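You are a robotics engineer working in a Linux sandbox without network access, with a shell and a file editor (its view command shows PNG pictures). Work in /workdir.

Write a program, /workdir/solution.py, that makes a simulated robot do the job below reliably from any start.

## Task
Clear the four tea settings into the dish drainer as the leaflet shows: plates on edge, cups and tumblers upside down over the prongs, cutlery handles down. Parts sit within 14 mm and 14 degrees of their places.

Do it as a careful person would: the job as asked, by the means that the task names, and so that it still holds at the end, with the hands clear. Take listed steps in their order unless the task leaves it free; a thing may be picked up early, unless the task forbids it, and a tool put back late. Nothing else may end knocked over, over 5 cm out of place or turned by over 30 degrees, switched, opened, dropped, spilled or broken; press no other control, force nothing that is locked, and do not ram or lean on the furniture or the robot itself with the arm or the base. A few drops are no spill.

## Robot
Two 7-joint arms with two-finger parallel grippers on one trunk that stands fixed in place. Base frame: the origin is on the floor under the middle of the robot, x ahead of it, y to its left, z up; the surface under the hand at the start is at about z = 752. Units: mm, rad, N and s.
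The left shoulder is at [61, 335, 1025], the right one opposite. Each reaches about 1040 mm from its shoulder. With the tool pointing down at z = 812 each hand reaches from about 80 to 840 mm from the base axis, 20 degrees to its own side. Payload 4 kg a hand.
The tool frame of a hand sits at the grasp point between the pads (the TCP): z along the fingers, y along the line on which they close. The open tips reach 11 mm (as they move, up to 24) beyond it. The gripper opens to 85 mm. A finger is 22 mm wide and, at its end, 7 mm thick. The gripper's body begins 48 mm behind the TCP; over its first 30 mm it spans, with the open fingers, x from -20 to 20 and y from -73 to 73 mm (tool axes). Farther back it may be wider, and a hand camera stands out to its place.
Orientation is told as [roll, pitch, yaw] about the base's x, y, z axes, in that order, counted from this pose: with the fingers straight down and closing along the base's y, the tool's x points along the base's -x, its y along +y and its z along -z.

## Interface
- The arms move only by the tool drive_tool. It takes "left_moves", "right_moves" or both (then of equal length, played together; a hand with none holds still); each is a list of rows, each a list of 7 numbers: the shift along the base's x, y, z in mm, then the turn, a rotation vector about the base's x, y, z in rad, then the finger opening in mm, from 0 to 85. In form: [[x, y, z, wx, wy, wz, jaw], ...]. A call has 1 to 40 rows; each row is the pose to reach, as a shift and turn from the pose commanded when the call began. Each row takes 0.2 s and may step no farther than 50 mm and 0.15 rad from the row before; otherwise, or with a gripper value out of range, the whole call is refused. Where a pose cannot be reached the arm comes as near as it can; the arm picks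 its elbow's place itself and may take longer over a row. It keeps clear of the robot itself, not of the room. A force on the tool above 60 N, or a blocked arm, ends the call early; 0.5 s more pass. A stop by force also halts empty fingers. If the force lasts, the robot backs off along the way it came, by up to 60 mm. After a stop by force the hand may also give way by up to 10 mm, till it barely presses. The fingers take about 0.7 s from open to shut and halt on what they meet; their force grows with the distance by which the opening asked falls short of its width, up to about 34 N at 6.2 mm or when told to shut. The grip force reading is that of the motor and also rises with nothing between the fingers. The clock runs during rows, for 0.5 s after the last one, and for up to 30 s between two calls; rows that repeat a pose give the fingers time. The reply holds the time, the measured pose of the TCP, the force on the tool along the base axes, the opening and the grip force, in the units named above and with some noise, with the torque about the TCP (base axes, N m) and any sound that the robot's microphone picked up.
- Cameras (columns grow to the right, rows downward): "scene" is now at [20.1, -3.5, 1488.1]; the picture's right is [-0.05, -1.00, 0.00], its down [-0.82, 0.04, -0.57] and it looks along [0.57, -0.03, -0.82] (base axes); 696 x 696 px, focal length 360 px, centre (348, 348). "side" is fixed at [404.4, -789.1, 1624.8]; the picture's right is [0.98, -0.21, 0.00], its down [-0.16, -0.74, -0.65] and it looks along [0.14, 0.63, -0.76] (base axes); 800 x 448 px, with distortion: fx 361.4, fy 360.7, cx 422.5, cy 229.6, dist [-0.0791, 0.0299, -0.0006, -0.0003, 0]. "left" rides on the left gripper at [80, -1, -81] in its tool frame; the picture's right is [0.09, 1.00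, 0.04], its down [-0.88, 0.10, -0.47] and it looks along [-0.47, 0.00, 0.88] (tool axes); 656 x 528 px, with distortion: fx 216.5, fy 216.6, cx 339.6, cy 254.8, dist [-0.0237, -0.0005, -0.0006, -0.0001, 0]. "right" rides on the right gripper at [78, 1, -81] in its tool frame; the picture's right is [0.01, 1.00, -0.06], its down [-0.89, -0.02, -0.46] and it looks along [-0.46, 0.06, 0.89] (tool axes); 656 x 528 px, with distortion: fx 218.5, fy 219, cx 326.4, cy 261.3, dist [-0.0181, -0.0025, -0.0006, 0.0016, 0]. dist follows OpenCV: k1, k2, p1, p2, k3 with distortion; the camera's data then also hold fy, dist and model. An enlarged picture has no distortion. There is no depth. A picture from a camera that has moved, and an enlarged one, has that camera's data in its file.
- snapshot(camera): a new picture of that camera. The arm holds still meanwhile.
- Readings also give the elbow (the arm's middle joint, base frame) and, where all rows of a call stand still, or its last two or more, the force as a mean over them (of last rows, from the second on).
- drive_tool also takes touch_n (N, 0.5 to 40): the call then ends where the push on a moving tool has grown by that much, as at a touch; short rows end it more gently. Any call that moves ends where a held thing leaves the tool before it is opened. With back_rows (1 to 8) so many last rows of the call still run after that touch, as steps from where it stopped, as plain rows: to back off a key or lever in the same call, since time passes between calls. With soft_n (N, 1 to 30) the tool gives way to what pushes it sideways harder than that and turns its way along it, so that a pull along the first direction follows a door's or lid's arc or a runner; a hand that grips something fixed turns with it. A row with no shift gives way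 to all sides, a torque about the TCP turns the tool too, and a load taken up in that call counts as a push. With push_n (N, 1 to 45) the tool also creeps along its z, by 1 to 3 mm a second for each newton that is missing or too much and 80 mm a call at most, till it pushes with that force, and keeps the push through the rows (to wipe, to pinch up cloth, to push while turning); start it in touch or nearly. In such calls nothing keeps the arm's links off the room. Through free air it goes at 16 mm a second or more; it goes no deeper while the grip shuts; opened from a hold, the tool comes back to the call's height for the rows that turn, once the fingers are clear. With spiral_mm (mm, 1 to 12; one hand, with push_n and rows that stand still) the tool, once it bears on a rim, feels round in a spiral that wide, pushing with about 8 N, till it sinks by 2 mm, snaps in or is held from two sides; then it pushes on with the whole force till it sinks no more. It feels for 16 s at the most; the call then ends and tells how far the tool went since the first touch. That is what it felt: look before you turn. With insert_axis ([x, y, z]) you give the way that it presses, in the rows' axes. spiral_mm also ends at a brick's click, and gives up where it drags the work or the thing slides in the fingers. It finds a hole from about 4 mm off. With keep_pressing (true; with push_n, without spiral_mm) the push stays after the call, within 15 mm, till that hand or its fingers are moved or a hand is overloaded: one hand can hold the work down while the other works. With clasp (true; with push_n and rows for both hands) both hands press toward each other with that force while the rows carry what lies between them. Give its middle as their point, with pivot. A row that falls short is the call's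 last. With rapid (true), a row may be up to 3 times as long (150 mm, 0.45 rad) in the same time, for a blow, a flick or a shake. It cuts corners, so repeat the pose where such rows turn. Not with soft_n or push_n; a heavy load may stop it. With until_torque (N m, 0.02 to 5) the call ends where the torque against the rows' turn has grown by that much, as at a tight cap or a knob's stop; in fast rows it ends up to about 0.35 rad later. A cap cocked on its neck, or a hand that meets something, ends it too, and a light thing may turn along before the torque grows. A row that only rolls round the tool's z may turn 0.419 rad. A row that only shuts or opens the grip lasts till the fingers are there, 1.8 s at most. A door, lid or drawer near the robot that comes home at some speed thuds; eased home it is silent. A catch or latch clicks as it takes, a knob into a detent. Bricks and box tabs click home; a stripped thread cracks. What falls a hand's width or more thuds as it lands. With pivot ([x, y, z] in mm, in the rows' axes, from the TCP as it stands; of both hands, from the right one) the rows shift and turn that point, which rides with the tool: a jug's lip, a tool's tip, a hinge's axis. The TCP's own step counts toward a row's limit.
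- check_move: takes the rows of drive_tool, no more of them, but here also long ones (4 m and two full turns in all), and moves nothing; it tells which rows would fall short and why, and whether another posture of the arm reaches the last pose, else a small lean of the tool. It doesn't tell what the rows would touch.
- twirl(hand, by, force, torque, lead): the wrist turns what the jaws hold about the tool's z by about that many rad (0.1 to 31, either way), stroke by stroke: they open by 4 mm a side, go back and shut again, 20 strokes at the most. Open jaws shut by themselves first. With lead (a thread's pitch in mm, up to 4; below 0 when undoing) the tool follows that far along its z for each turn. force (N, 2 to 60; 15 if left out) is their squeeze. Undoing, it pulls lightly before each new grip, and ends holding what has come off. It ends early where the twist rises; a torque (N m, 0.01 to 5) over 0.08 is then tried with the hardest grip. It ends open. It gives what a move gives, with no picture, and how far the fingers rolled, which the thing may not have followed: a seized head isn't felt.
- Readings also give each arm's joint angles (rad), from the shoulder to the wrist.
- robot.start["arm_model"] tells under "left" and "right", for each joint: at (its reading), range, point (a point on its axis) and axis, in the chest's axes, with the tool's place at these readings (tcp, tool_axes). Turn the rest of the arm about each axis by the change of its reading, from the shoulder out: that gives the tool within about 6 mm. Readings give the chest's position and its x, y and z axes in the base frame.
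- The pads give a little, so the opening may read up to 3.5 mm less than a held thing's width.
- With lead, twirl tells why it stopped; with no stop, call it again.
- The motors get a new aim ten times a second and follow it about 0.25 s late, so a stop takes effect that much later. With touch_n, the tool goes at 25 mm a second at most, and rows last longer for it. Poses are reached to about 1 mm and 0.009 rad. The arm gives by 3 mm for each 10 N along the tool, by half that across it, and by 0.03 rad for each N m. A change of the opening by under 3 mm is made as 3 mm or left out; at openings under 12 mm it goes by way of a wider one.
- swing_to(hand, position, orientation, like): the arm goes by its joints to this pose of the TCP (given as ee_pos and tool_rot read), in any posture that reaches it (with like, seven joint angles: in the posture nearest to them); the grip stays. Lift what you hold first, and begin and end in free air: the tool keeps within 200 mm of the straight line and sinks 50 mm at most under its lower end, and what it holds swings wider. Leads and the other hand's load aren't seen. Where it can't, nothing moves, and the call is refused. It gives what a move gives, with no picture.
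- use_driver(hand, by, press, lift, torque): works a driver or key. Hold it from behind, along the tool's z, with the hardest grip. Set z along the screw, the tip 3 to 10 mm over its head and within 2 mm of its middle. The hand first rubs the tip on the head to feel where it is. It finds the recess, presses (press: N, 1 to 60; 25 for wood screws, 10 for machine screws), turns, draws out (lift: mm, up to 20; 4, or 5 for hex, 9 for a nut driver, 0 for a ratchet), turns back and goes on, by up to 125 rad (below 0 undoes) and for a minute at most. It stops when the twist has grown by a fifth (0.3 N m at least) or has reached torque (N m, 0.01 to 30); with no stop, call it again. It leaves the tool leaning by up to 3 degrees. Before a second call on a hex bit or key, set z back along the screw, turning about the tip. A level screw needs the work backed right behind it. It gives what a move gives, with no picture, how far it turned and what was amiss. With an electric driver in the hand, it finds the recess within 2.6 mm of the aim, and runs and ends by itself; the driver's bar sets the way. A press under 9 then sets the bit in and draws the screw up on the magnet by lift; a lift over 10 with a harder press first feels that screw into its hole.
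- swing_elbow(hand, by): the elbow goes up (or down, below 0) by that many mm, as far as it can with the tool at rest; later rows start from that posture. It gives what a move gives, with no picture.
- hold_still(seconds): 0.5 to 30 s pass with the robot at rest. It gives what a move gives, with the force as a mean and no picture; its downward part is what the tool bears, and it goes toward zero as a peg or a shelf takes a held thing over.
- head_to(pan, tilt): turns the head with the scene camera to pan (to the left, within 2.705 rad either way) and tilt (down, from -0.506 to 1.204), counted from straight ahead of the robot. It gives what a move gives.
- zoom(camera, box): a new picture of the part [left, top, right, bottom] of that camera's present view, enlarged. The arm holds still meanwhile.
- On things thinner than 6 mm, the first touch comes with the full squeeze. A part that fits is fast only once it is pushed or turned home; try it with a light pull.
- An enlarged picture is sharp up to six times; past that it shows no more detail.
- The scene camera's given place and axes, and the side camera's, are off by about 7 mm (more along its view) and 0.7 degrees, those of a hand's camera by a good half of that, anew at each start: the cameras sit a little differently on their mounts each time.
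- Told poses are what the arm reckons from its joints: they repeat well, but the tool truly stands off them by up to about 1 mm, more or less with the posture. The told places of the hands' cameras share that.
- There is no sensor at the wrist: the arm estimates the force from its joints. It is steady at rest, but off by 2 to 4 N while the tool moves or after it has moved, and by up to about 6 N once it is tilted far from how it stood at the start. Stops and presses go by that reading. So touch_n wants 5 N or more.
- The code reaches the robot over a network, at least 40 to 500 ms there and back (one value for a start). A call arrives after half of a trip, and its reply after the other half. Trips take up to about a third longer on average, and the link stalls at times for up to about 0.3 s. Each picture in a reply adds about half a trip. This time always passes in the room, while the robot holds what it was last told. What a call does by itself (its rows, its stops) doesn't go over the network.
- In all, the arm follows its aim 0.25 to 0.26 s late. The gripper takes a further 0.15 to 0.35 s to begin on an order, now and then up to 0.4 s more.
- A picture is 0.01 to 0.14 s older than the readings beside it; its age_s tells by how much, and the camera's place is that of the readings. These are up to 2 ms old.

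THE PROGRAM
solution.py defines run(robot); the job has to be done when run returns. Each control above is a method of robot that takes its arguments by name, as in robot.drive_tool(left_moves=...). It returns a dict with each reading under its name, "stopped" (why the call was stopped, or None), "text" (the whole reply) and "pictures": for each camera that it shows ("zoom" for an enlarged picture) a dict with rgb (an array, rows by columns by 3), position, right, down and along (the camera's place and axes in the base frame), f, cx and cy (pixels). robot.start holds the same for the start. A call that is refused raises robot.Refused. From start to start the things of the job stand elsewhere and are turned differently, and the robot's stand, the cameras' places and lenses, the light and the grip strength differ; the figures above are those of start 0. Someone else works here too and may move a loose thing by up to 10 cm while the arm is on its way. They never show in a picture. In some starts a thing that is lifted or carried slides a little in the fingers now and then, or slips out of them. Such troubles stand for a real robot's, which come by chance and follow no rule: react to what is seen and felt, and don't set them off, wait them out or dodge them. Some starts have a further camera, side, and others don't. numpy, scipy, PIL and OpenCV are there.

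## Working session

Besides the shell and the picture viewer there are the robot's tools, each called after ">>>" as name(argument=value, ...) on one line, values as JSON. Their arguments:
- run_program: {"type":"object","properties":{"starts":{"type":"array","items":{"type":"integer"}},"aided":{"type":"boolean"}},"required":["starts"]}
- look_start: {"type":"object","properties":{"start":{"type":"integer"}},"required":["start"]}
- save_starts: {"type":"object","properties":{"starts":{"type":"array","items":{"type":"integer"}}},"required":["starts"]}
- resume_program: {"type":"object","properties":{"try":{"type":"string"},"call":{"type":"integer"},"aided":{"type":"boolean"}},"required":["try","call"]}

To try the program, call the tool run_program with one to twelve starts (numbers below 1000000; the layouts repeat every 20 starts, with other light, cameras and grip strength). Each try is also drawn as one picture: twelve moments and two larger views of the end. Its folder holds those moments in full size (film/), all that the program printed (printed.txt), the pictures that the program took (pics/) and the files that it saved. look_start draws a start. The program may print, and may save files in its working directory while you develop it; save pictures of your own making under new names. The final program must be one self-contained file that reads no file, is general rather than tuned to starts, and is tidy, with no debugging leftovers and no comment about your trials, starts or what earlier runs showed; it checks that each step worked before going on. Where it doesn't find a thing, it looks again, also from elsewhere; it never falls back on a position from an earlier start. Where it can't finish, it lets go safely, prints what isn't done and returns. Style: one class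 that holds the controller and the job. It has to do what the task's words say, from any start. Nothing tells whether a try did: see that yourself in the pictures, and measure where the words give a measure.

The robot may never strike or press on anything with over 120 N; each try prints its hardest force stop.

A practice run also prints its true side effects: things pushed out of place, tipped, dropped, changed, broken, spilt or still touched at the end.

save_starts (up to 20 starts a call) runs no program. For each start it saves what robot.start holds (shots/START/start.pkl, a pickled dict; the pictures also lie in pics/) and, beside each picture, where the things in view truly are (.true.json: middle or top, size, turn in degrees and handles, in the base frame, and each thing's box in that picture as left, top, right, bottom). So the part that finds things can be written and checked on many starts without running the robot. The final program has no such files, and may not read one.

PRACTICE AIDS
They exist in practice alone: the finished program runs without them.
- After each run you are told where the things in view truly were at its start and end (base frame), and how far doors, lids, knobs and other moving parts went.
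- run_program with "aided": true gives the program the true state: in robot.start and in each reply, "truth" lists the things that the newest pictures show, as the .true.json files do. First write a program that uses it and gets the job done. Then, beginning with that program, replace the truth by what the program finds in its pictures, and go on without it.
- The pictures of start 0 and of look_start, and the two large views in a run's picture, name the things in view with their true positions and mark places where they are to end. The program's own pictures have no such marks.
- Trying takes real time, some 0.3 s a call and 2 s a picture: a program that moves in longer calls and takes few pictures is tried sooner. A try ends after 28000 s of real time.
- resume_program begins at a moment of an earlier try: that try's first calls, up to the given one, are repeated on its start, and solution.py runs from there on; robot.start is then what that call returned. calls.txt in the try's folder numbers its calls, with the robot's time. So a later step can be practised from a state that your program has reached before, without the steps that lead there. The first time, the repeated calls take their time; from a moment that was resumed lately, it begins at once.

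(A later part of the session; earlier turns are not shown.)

View /workdir/dev/m.png

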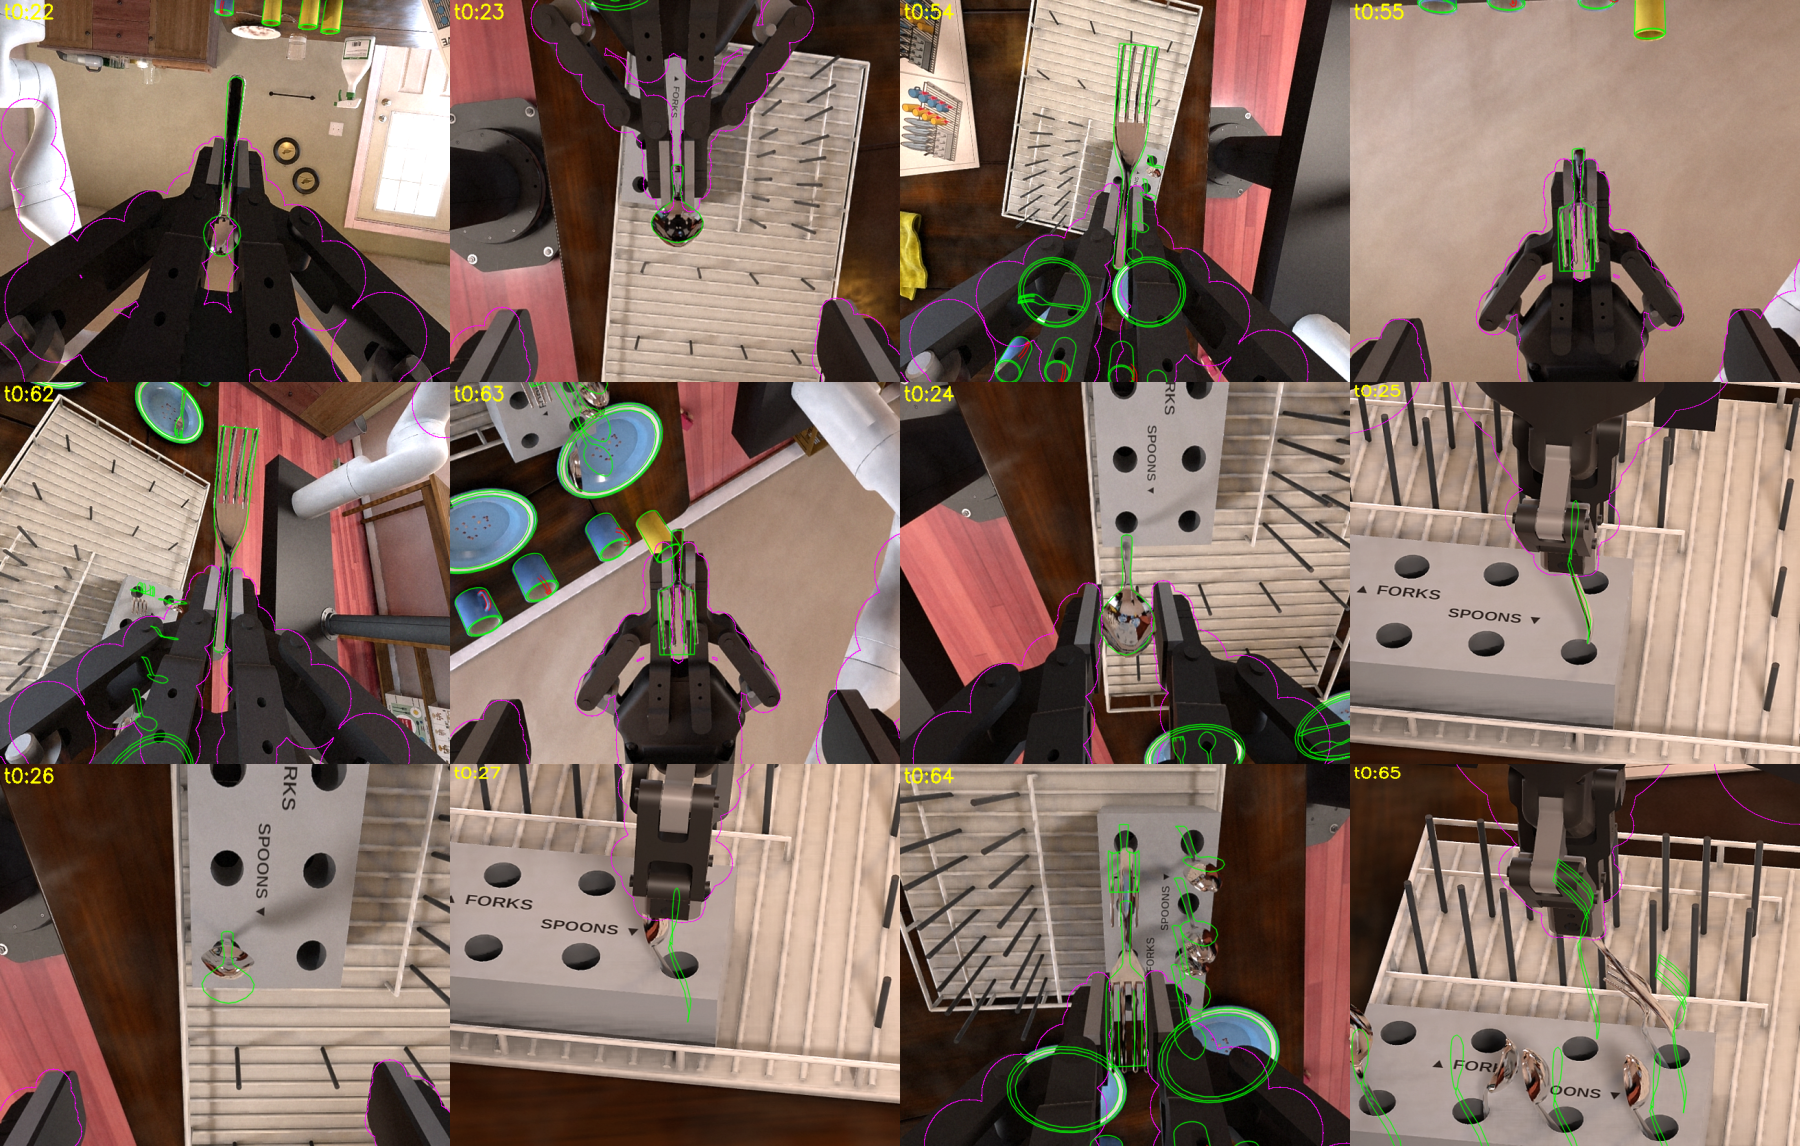

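```bash
cd /workdir && for s in 0 2 4; do grep "SEAT\|in hand\|taken\| place " runs/017_start$s/log.txt | head -40 | sed -E 's/np.float64//g; s/ +/ /g; s/\[[-0-9. ]*\] y-?[0-9]+ t[0-9]+ \| err//; s/cost.* z (\[[^]]*\]).*/\1/; s/in hand//' | cut -c1-130 | grep -v "taken 23\|place" | sed -n '1,30p'; echo; done
```

```text
 120 v23  left+right spoon 0.66  [0.2 1.3 0.3] y-91 t70 [0.3 1.5 0.5] [ 0.7 0.2 -0.1 -2.7 0.1 0.1] [(0.72), (0.53)]
 139 v25  right+scene spoon 0.57  [1.3 1.2 0.3] y159 t90 [ 0. 1.2 -0.1] [ 0.8 0.5 -1. -0.1 -2.2 2.1] [(0.43), (0.74)]
 152 v27 SEAT spoon 0.41  [4.4 4.3 1.7] y79 t97 [7.4 1.4 0.3]
 183 v31  left+right spoon 0.62  [ 0.5 0.9 -0.7] y-88 t70 [3. 1.3 0.3] [ 2.3 0.8 0.8 -1.1 -0.2 -0.5] [(0.65), (0.56)]
 202 v33  right+scene spoon 0.61  [ 1.5 0.9 -0. ] y-67 t90 [ 0.1 -1.1 0. ] [ 1. 0.9 -1.2 -0.2 -1.1 -1.3] [(0.49), (0.77)]
 214 v35 SEAT spoon 0.41  [ 4.7 2.8 -0.4] y84 t98 [4.6 1.6 0. ]
 240 v39  right+left spoon 0.54  [ 1. -1.4 -1.4] y90 t20 [ 1.2 -2.3 7.1] [-2.8 0.8 1.4 -0. -5.8 -1.5] [(0.56), (0.42)]
 265 v41  left+scene spoon 0.71  [ 0.3 -0.1 0.4] y90 t96 [ 0.1 0.4 -0. ] [-0.3 -0.8 -2.4 1.3 6.5 0.7] [(0.69), (0.72)]
 278 v43 SEAT spoon 0.29  [ 2.1 -1.5 5.2] y27 t67 [13.6 10.9 -4.5]
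 307 v47  right+left spoon 0.65 [ 496. 0. 1042.] y84 t72 [ 0.7 0.2 1.8 0. -2.3 1.6] [(0.76), (0.42)]
 330 v49  left+scene spoon 0.59 [467. 90. 889.] y27 t91 [ 0.9 -1. -1.9 0.8 -0.5 -0.9] [(0.45), (0.75)]
 342 v51 SEAT spoon 0.39  [ 7. 29.3 2. ] y84 t98 [ 0.6 20.1 1.1]
 373 v55  left+right fork 0.72  [ 0.5 -0.5 0.7] y-89 t21 [-1. 7.2 24.3] [ 1.4 0.6 -0.2 -0.5 -16.2 -1. ] [(0.8), (0.1)]
 380 taken 16.5 want 16.6 [-0.6, -3.0, -0.9] [-0.7, 0.3, 0.9]
 392 v57  right+scene fork 0.71  [-0.2 0.1 1.6] y82 t106 [-1.6 6.1 -2.1] [ 1. 0.9 -1.1 0.2 15.6 -0.9] [(0.73), (0.64)]
 406 v59 SEAT fork 0.51  [0.2 3.9 3.4] y82 t101 [ 3.9 19.5 -3.3]
 435 v63  left+right fork 0.66  [2.4 3.8 2.9] y-63 t47 [4.4 9.4 9.4] [ 0.9 0. -3.7 2.1 -10.1 -0.8] [(0.74), (0.28)]
 443 taken 15.9 want 16.6 [0.7, -1.8, -1.1] [-2.2, 0.3, 2.4]
 455 v65  right+scene fork 0.64  [-0.9 -2.7 -1.1] y82 t111 [ 0.4 8.1 -3.8] [15.1 0.9 -1.6 0.1 20. 2.1] [(0.63), (0.62)]
 465 v67  right+scene fork 0.60  [ 2.3 27.6 -17.9] y84 t142 [ 6.6 46. -25.7] [ 3.5 -0.4 5.8 -0.2 1.1 -1.8] [(0.78), (0.2)]
 475 v69  right+scene fork 0.63  [ 4.4 35. -19.6] y83 t143 [ 7.6 55. -29.1] [-5.7 -0.3 3.4 1. -5.3 1.4] [(0.75), (0.35)]
 485 v71  right+scene fork 0.55  [ 2.7 31.4 -22.3] y84 t150 [ 6.2 51. -35.6] [ 2.3 0.1 -1.8 0.3 1.7 -0. ] [(0.7), (0.22)]
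 495 v73  right+scene fork 0.57  [ 2.8 39.1 -29.7] y84 t157 [ 6.2 60.7 -44.7] [-2. 0. 4.3 -1.1 -4.8 -2.7] [(0.7), (0.29)]
 505 v75  right+scene fork 0.52  [ 3.4 33. -34.5] y81 t164 [ 8.8 56.4 -51.1] [ 3.4 0.6 -1.1 -0.5 -0.1 0. ] [(0.68), (0.19)]

 92 v23  left+right spoon 0.68  [-2.2 -2. -0.7] y-91 t45 [0.9 0.5 0.5] [-1.3 -1.6 3.4 0. 0.8 0.8] [(0.79), (0.42)]
 98 taken 24.7 want 24.6 [3.4, -3.9, 0.8] [-2.1, -1.6, -1.8]
 107 v25  right+scene spoon 0.72  [-0.3 0.7 1.2] y48 t91 [ 2.5 -1.5 -0.1] [-2.2 0.7 0.6 -0.5 1.6 -0.8] [(0.67), (0.79)]
 117 v27 SEAT spoon 0.44  [0.8 2. 2.2] y78 t94 [-0.4 -0.2 0. ]
 143 v31  left+right spoon 0.56  [1. 2.8 1.3] y-63 t53 [1.5 3.8 3.7] [-1.7 -0.1 -1.6 -0.1 -3.8 -0.9] [(0.63), (0.28)]
 148 taken 24.7 want 24.6 [1.0, -3.3, -0.2] [2.0, -2.2, -1.7]
 159 v33  right+scene spoon 0.66  [-0.9 -0.1 1.5] y98 t94 [ 0.5 1.5 -0.1] [ 3.5 -0.8 -2.2 1.3 5.2 0.2] [(0.66), (0.64)]
 170 v35 SEAT spoon 0.44  [-0.1 1.4 2.6] y77 t96 [ 2.4 1.4 -0.2]
 197 v39  right+left spoon 0.58  [ 2.4 -1.5 2.4] y62 t53 [ 1.3 -4.6 4.4] [ 1. 0.8 -2.7 -0.6 -2.8 -0. ] [(0.61), (0.49)]
 203 taken 24.7 want 24.6 [0.7, -1.8, 0.5] [1.2, -1.1, 1.4]
 218 v41  left+scene spoon 0.69  [-0.8 -1.3 -1.2] y93 t93 [ 0.5 4. -0.3] [-4.1 -0.2 2. -0.9 -2.7 -0.2] [(0.61), (0.77)]
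 228 v43 SEAT spoon 0.43  [0.7 0.6 0.8] y83 t94 [ 6.3 -2. 0.1]
 254 v47  right+left spoon 0.61 [ 487. -3. 1032.] y89 t45 [ 4.2 -0.2 1.4 0.9 0.4 0.6] [(0.64), (0.5)]
 260 taken 24.5 want 24.6 [0.4, -2.1, -0.8] [3.2, -0.9, 1.2]
 275 v49  left+scene spoon 0.70 [459. 94. 891.] y54 t92 [-1.3 -0.8 -3.9 -0.8 2. -1.4] [(0.67), (0.73)]
 286 v51 SEAT spoon 0.14  [ -6.1 -38.6 3.1] y83 t94 [18. 11.6 2.3]
 314 v55  left+right fork 0.49  [ 0.2 -9.2 -2.8] y-90 t69 [-2. 12.4 4.9] [-0.6 0.3 10. -0. 8.2 -2.2] [(0.55), (0.35)]
 320 taken 0.0 want 17.5 [1.7, -0.7, 0.2] [4.0, -3.0, -1.2]
 332 v57  left+right fork 0.54  [ -0.4 -11.4 -5.7] y-92 t75 [-0.2 21.1 7.8] [ 2.9 -0.4 2.2 -0.2 7.7 0.6] [(0.69), (0.21)]
 338 taken 0.0 want 17.5 [1.3, -2.5, 1.0] [0.7, -0.8, -0.8]
 351 v59  left+right fork 0.53  [ -0.4 -10.9 -3.7] y-91 t79 [-0.3 18.8 5.3] [-0.4 -0.1 -0.8 -0.2 -2.1 0.5] [(0.72), (0.2)]
 357 taken 0.0 want 17.5 [1.8, -2.3, 1.1] [2.1, -2.6, -1.8]
 368 v61  left+right fork 0.56  [-1.4 -9.5 -3.4] y-91 t78 [-2.4 18.7 5.2] [-0.4 -0.9 -1.2 -1.5 -1.1 1.3] [(0.76), (0.21)]
 373 taken 0.0 want 17.5 [2.0, -2.3, 1.2] [0.4, -2.9, -0.6]
 384 v63  left+right fork 0.54  [-0.1 -6.1 -2.8] y-88 t77 [-4.1 16.3 4. ] [-0.3 0.8 -3.4 -2.2 -3.7 -0.8] [(0.71), (0.22)]
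 390 taken 16.8 want 17.5 [3.7, -0.3, 0.6] [1.3, -2.2, -1.2]
 401 v65  right+scene fork 0.74  [-0.3 0.4 3.6] y82 t99 [ 2.2 8. -2.1] [-8. 0.2 -2.8 1.2 10.3 0.6] [(0.77), (0.66)]
 412 v67 SEAT fork 0.54  [-4.5 -1. 6.7] y45 t101 [-0.5 7.8 -1.9]
 437 v71  left+right fork 0.65  [ 1.4 -2.5 0.2] y-63 t46 [3.6 7.6 5.5] [ 2.9 -1.4 1.1 3.6 -1. -1. ] [(0.69), (0.53)]
 443 taken 16.8 want 17.5 [1.2, -1.0, 0.9] [1.0, -2.1, 0.4]

 108 v23  left+right spoon 0.46  [ 1. -0.4 -0.4] y-90 t45 [2.6 2.6 2.5] [ 0.2 -0.6 0.4 -0.6 0.9 2.7] [(0.49), (0.37)]
 114 taken 24.8 want 24.6 [-0.3, -1.1, 4.1] [-1.2, 1.5, -2.2]
 124 v25  right+scene spoon 0.71  [-0.1 0.8 -0.5] y-13 t89 [-2.4 -0.7 0.1] [-0.9 1.9 0.9 -2.5 0.3 -0.7] [(0.61), (0.86)]
 136 v27 SEAT spoon 0.44  [-0.3 2.7 2.2] y74 t97 [ 1.7 2. -0.3]
 160 v31  left+right spoon 0.42  [-3.1 2.8 -1.7] y-63 t52 [2.9 6.9 7.5] [-2.7 1.6 0.8 -2. -9.5 -0.4] [(0.45), (0.26)]
 167 taken 24.8 want 24.6 [-0.7, -2.3, 1.9] [-0.8, 2.4, -1.5]
 178 v33  right+scene spoon 0.78  [-0.6 -0.3 0.4] y103 t100 [ 2. 0.6 -0.1] [-0.4 -1.1 -3.2 0.5 10.1 -2.3] [(0.79), (0.71)]
 190 v35 SEAT spoon 0.45  [-3.3 -0.1 0.4] y55 t95 [-3.4 -0.1 0.3]
 215 v39  right+left spoon 0.61  [-0.4 3.5 -3.6] y90 t20 [ 0. -0.1 0.2] [-1.3 0.3 5. 1.8 -0.3 0. ] [(0.71), (0.33)]
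 221 taken 24.8 want 24.6 [2.2, 3.5, -1.8] [-3.0, -2.1, 1.3]
 233 v41  left+scene spoon 0.67  [-0.6 -0.2 0.2] y173 t90 [ 1. 2.2 -0.1] [-5. -0.3 2.2 0.7 1.2 -0.3] [(0.62), (0.75)]
 244 v43 SEAT spoon 0.27  [-0.4 -5. 8. ] y41 t67 [10. 14.1 -3.7]
 279 v47  right+left spoon 0.59 [ 485. 2. 1040.] y90 t23 [ 1.7 0.2 0.6 -1.9 2.5 -0.3] [(0.65), (0.44)]
 285 taken 24.8 want 24.6 [1.5, 1.8, -1.7] [-2.9, -0.2, 2.9]
 299 v49  left+scene spoon 0.67 [414. 127. 891.] y88 t90 [-0.8 -0.2 0.5 -0.1 0.3 -4.3] [(0.59), (0.77)]
 310 v51 SEAT spoon 0.29  [-7.5 40.4 1.4] y55 t95 [-5.8 0.2 0.6]
 335 v55  left+right fork 0.51  [-0.2 -0.7 -1.6] y-63 t47 [0.5 3.7 3.2] [-1.6 -0.2 2. -1.3 3.7 -0.8] [(0.5), (0.55)]
 342 taken 16.7 want 17.5 [-2.1, -2.1, 2.2] [0.8, 1.1, -0.1]
 353 v57  right+scene fork 0.67  [0.2 1. 4.9] y-75 t86 [-0.8 5. -0. ] [ 2.8 -0. -5. 0.6 2. -0.9] [(0.65), (0.68)]
 364 v59 SEAT fork 0.50  [-0.1 0. 2.1] y-70 t82 [-2.7 7.8 0.6]
 389 v63  left+right fork 0.48  [ 0.6 -0.4 -0.9] y-63 t47 [-0.6 2.1 2.4] [-1.6 -0.4 1.3 0.9 3.1 -0.3] [(0.48), (0.46)]
 395 taken 16.7 want 17.5 [-1.1, -1.3, 4.0] [0.8, 2.1, -1.5]
 406 v65  right+scene fork 0.64  [ 0.1 -0.8 1.1] y-72 t86 [-1.1 7.2 0.1] [-0. -0.7 -0.3 0.6 4.2 -0.3] [(0.63), (0.63)]
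 418 v67 SEAT fork 0.59  [-0.7 0.1 0.6] y94 t101 [-2.5 5.8 -1.6]
 444 v71  right+left fork 0.69  [-0.6 0.6 -1. ] y91 t21 [ 1.6 -4.6 14.9] [ 0.5 -0. 1.1 2.7 -10.7 -1.4] [(0.79), (0.13)]
 450 taken 16.7 want 17.5 [0.1, 4.4, -3.8] [-0.4, 0.2, 3.2]
 465 v73  left+scene fork 0.65  [ 0.2 -1.3 1.4] y101 t100 [-4.2 10.7 -2.7] [-0. 0.7 -1.1 0.3 7.5 -0.1] [(0.7), (0.52)]
 477 v75 SEAT fork 0.72  [-1. -0.7 3.3] y97 t101 [ 1.3 5.7 -1.6]
 502 v79  right+left fork 0.67 [ 484. -1. 1033.] y93 t6 [ -3.1 0.1 6.2 1.5 -13.6 -2.7] [(0.75), (0.25)]
 508 taken 0.0 want 17.5 [-0.9, 3.5, -3.0] [-2.9, -0.2, 0.7]
```

```bash
cd /workdir && ls && wc -l src/* dev/*.py && cat src/a_head.py
```

```text
build.sh
dev
pics
runs
shots
solution.py
src
start0
   150 src/a_head.py
   399 src/b_arm.py
   196 src/c_see.py
   134 src/d_match.py
   121 src/e_find.py
   334 src/f_handle.py
    59 dev/base.py
    46 dev/debug.py
    28 dev/e1.py
    28 dev/e2.py
    42 dev/e3.py
    34 dev/e4.py
    20 dev/e5.py
    38 dev/e6.py
    29 dev/layouts.py
    35 dev/meas.py
    27 dev/meas2.py
    56 dev/mock.py
    13 dev/mont.py
    60 dev/off.py
     6 dev/sv.py
    41 dev/t1.py
    34 dev/t2.py
     7 dev/t3.py
    30 dev/vis.py
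  1967 total
"""Clears four tea settings into the dish drainer with two arms.

Lengths are in mm and angles in rad; poses are 4 x 4 matrices in the base frame.
Sizes of the crockery and the drainer are nominal and are multiplied by the scale
measured on the cutlery block. The drainer's own frame lies on the table under its
middle, with u to the right, v away from the robot and z up.
"""
from itertools import product
from types import SimpleNamespace as Record

import cv2
import numpy as np
from scipy import ndimage
from scipy.optimize import least_squares
from scipy.spatial.transform import Rotation

HANDS = ("left", "right")
OTHER = {"left": "right", "right": "left"}
SIDE = {"left": 1.0, "right": -1.0}
EX, EY, EZ = np.eye(3)
DOWN = np.diag([-1.0, 1.0, -1.0])
DEG = np.pi / 180
STRIDE, TWIST = 45.0, 0.13

ROUGH_TABLE = 752.0
HOLE_U = (-177.0, -133.0, -89.0, -45.0)
HOLE_V = {"fork": -61.1, "spoon": -108.9}
HOLE_RADIUS, HOLE_TOP, HOLE_FLOOR = 8.6, 67.7, 10.0
SLOT_U = (-174.0, -126.4, -78.6, -31.0)
SLOT_V, SLOT_Z, SLOT_HALF, PEG_TOP = 53.2, 92.8, 13.4, 95.6
PRONG_U = {"tumbler": 48.0, "cup": 138.6}
PRONG_TOP = {"tumbler": 57.0, "cup": 44.0}
PRONG_V = (100.5, 34.0, -33.0, -100.0)
RACK_FLOOR = 11.0

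# Crockery: origin under the foot, z to the mouth, x to the handle; circles are (radius, z).
ROUND = {"plate": Record(mouth=(74.5, 16.8), foot=(42.0, 0.0), rings=((71.0, 17.3), (64.7, 16.5))),
         "cup": Record(mouth=(25.8, 53.3), foot=(24.2, 2.4), rings=((23.0, 53.3),)),
         "tumbler": Record(mouth=(23.9, 76.8), foot=(21.1, 3.0), rings=((21.9, 76.8),))}
HANDLE = np.array([(26, 0, 42.7), (30, 0, 42.9), (34.5, 0, 43), (38.5, 0, 41.3), (40.5, 0, 37), (40.5, 0, 31),
                   (40.5, 0, 26), (38.5, 0, 21), (33.5, 0, 17.8), (29.5, 0, 16.8), (25.5, 0, 15.8)])
VESSELS = ("cup", "tumbler")

# Cutlery: origin in the middle, x to the head, z to the hollow side; rows are (x, half width, z).
CUTLERY = {"fork": np.array([(-67.3, 0, -4.9), (-66, 2.7, -5), (-63, 3.9, -5.2), (-54, 3.8, -5.7), (-42, 3.4, -4.8),
                             (-29, 2.8, -3.1), (-4, 1.9, -0.6), (8, 1.9, 0.1), (12, 2.8, 0), (20, 6.3, -0.8),
                             (26, 8, -2.6), (33, 8.6, -5.2), (41, 8.5, -6.2), (48, 8.3, -4.8), (58, 7.9, 0.6),
                             (67.2, 7.2, 7), (67.3, 0, 7)]),
           "spoon": np.array([(-59.2, 0, -3.9), (-58.2, 2.6, -4), (-55.7, 3.8, -4.2), (-46, 3.7, -4.7), (-26, 3, -2.6),
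                              (-2, 2.1, 2.4), (13, 1.9, 4.6), (19.7, 2.6, 3.7), (24.3, 7, 2.3), (30.3, 10.6, 1.9),
                              (38.3, 12.1, 1.5), (46.3, 10.9, 1.7), (53.3, 7.6, 2), (57.8, 3.3, 2.2), (59.2, 0, 2.3)])}
HEIGHT_ON_PLATE = {"fork": 21.3, "spoon": 19.7}

LEAFLET_ORDER = ("spoon", "fork", "plate", "cup", "tumbler")
FOUND = 0.36


def unit(v):
    v = np.asarray(v, float)
    return v / np.maximum(np.linalg.norm(v, axis=-1, keepdims=True), 1e-9)


def turn(axis, angle):
    """Rotation matrices about one axis, for one angle or many."""
    x, y, z = unit(axis)
    k = np.array([[0, -z, y], [z, 0, -x], [-y, x, 0]])
    angle = np.asarray(angle, float)[..., None, None]
    return np.eye(3) + np.sin(angle) * k + (1 - np.cos(angle)) * (k @ k)


def pose(position=(0, 0, 0), rotation=np.eye(3)):
    """One pose, or many from rows of positions and rotations."""
    matrix = np.zeros(np.broadcast_shapes(np.shape(position)[:-1], np.shape(rotation)[:-2]) + (4, 4))
    matrix[..., :3, :3], matrix[..., :3, 3], matrix[..., 3, 3] = rotation, position, 1
    return matrix


def axes(z, x):
    """The rotation with this z axis and an x axis as near to x as can be."""
    z = unit(z)
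    y = unit(np.cross(z, x))
    return np.column_stack([np.cross(y, z), y, z])


def moved(poses, shift):
    return pose(poses[..., :3, 3] + shift, poses[..., :3, :3])


def carry(poses, points):
    """Points given in the frame of each pose, in the outer frame."""
    points = np.asarray(points, float)
    if points.ndim == 1:
        return poses[..., :3, :3] @ points + poses[..., :3, 3]
    return points @ np.swapaxes(poses[..., :3, :3], -1, -2) + poses[..., None, :3, 3]


def difference(start, end):
    """The shift and the rotation vector that lead from one pose to the other."""
    twist = Rotation.from_matrix(end[:3, :3] @ start[:3, :3].T).as_rotvec()
    return np.r_[end[:3, 3] - start[:3, 3], twist]


def nudged(start, change):
    """The inverse of difference."""
    rotation = Rotation.from_rotvec(change[..., 3:]).as_matrix()
    return pose(start[..., :3, 3] + change[..., :3], rotation @ start[..., :3, :3])


def heading(angle):
    return np.stack([np.cos(angle), np.sin(angle), np.zeros_like(angle)], -1)


def middle_of(kind):
    return EZ * ROUND[kind].mouth[1] / 2 if kind in ROUND else np.zeros(3)


def edge_of(kind):
    """Points along one edge of a piece of cutlery."""
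    rows = CUTLERY[kind]
    x = np.union1d(rows[:, 0], np.arange(-50.0, 56, 10))
    return np.stack([x, np.interp(x, rows[:, 0], rows[:, 1]), np.interp(x, rows[:, 0], rows[:, 2])], 1)


inverse = np.linalg.inv
length = np.linalg.norm


class Dishwasher:
    """The controller of both arms and the job that they do."""

    def __init__(self, robot):
        self.robot = robot
        self.state = dict(robot.start)
        self.aim = {hand: self.tool(hand) for hand in HANDS}
        self.jaw = {hand: min(85.0, self.state[hand + "_opening"]) for hand in HANDS}
        self.held = {hand: None for hand in HANDS}
        self.arm = {hand: self.read_arm(hand) for hand in HANDS}
        self.mount = {hand: inverse(self.tool(hand)) @ self.told_pose(robot.start["pictures"][hand])
                      for hand in HANDS}
        self.lens = dict(robot.start["pictures"])
        self.camera_error = {name: np.eye(4) for name in ("scene",) + HANDS}
        self.rack = None
        self.scale = 1.0
        self.table = ROUGH_TABLE
        self.grey = {}
        self.things = [Record(kind=kind, pose=None, last=None, grip=None, width=0.0, place=None, votes=0.0)
                       for kind in LEAFLET_ORDER for _ in range(4)]
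        self.furniture = []
        self.random = np.random.default_rng(0)
```

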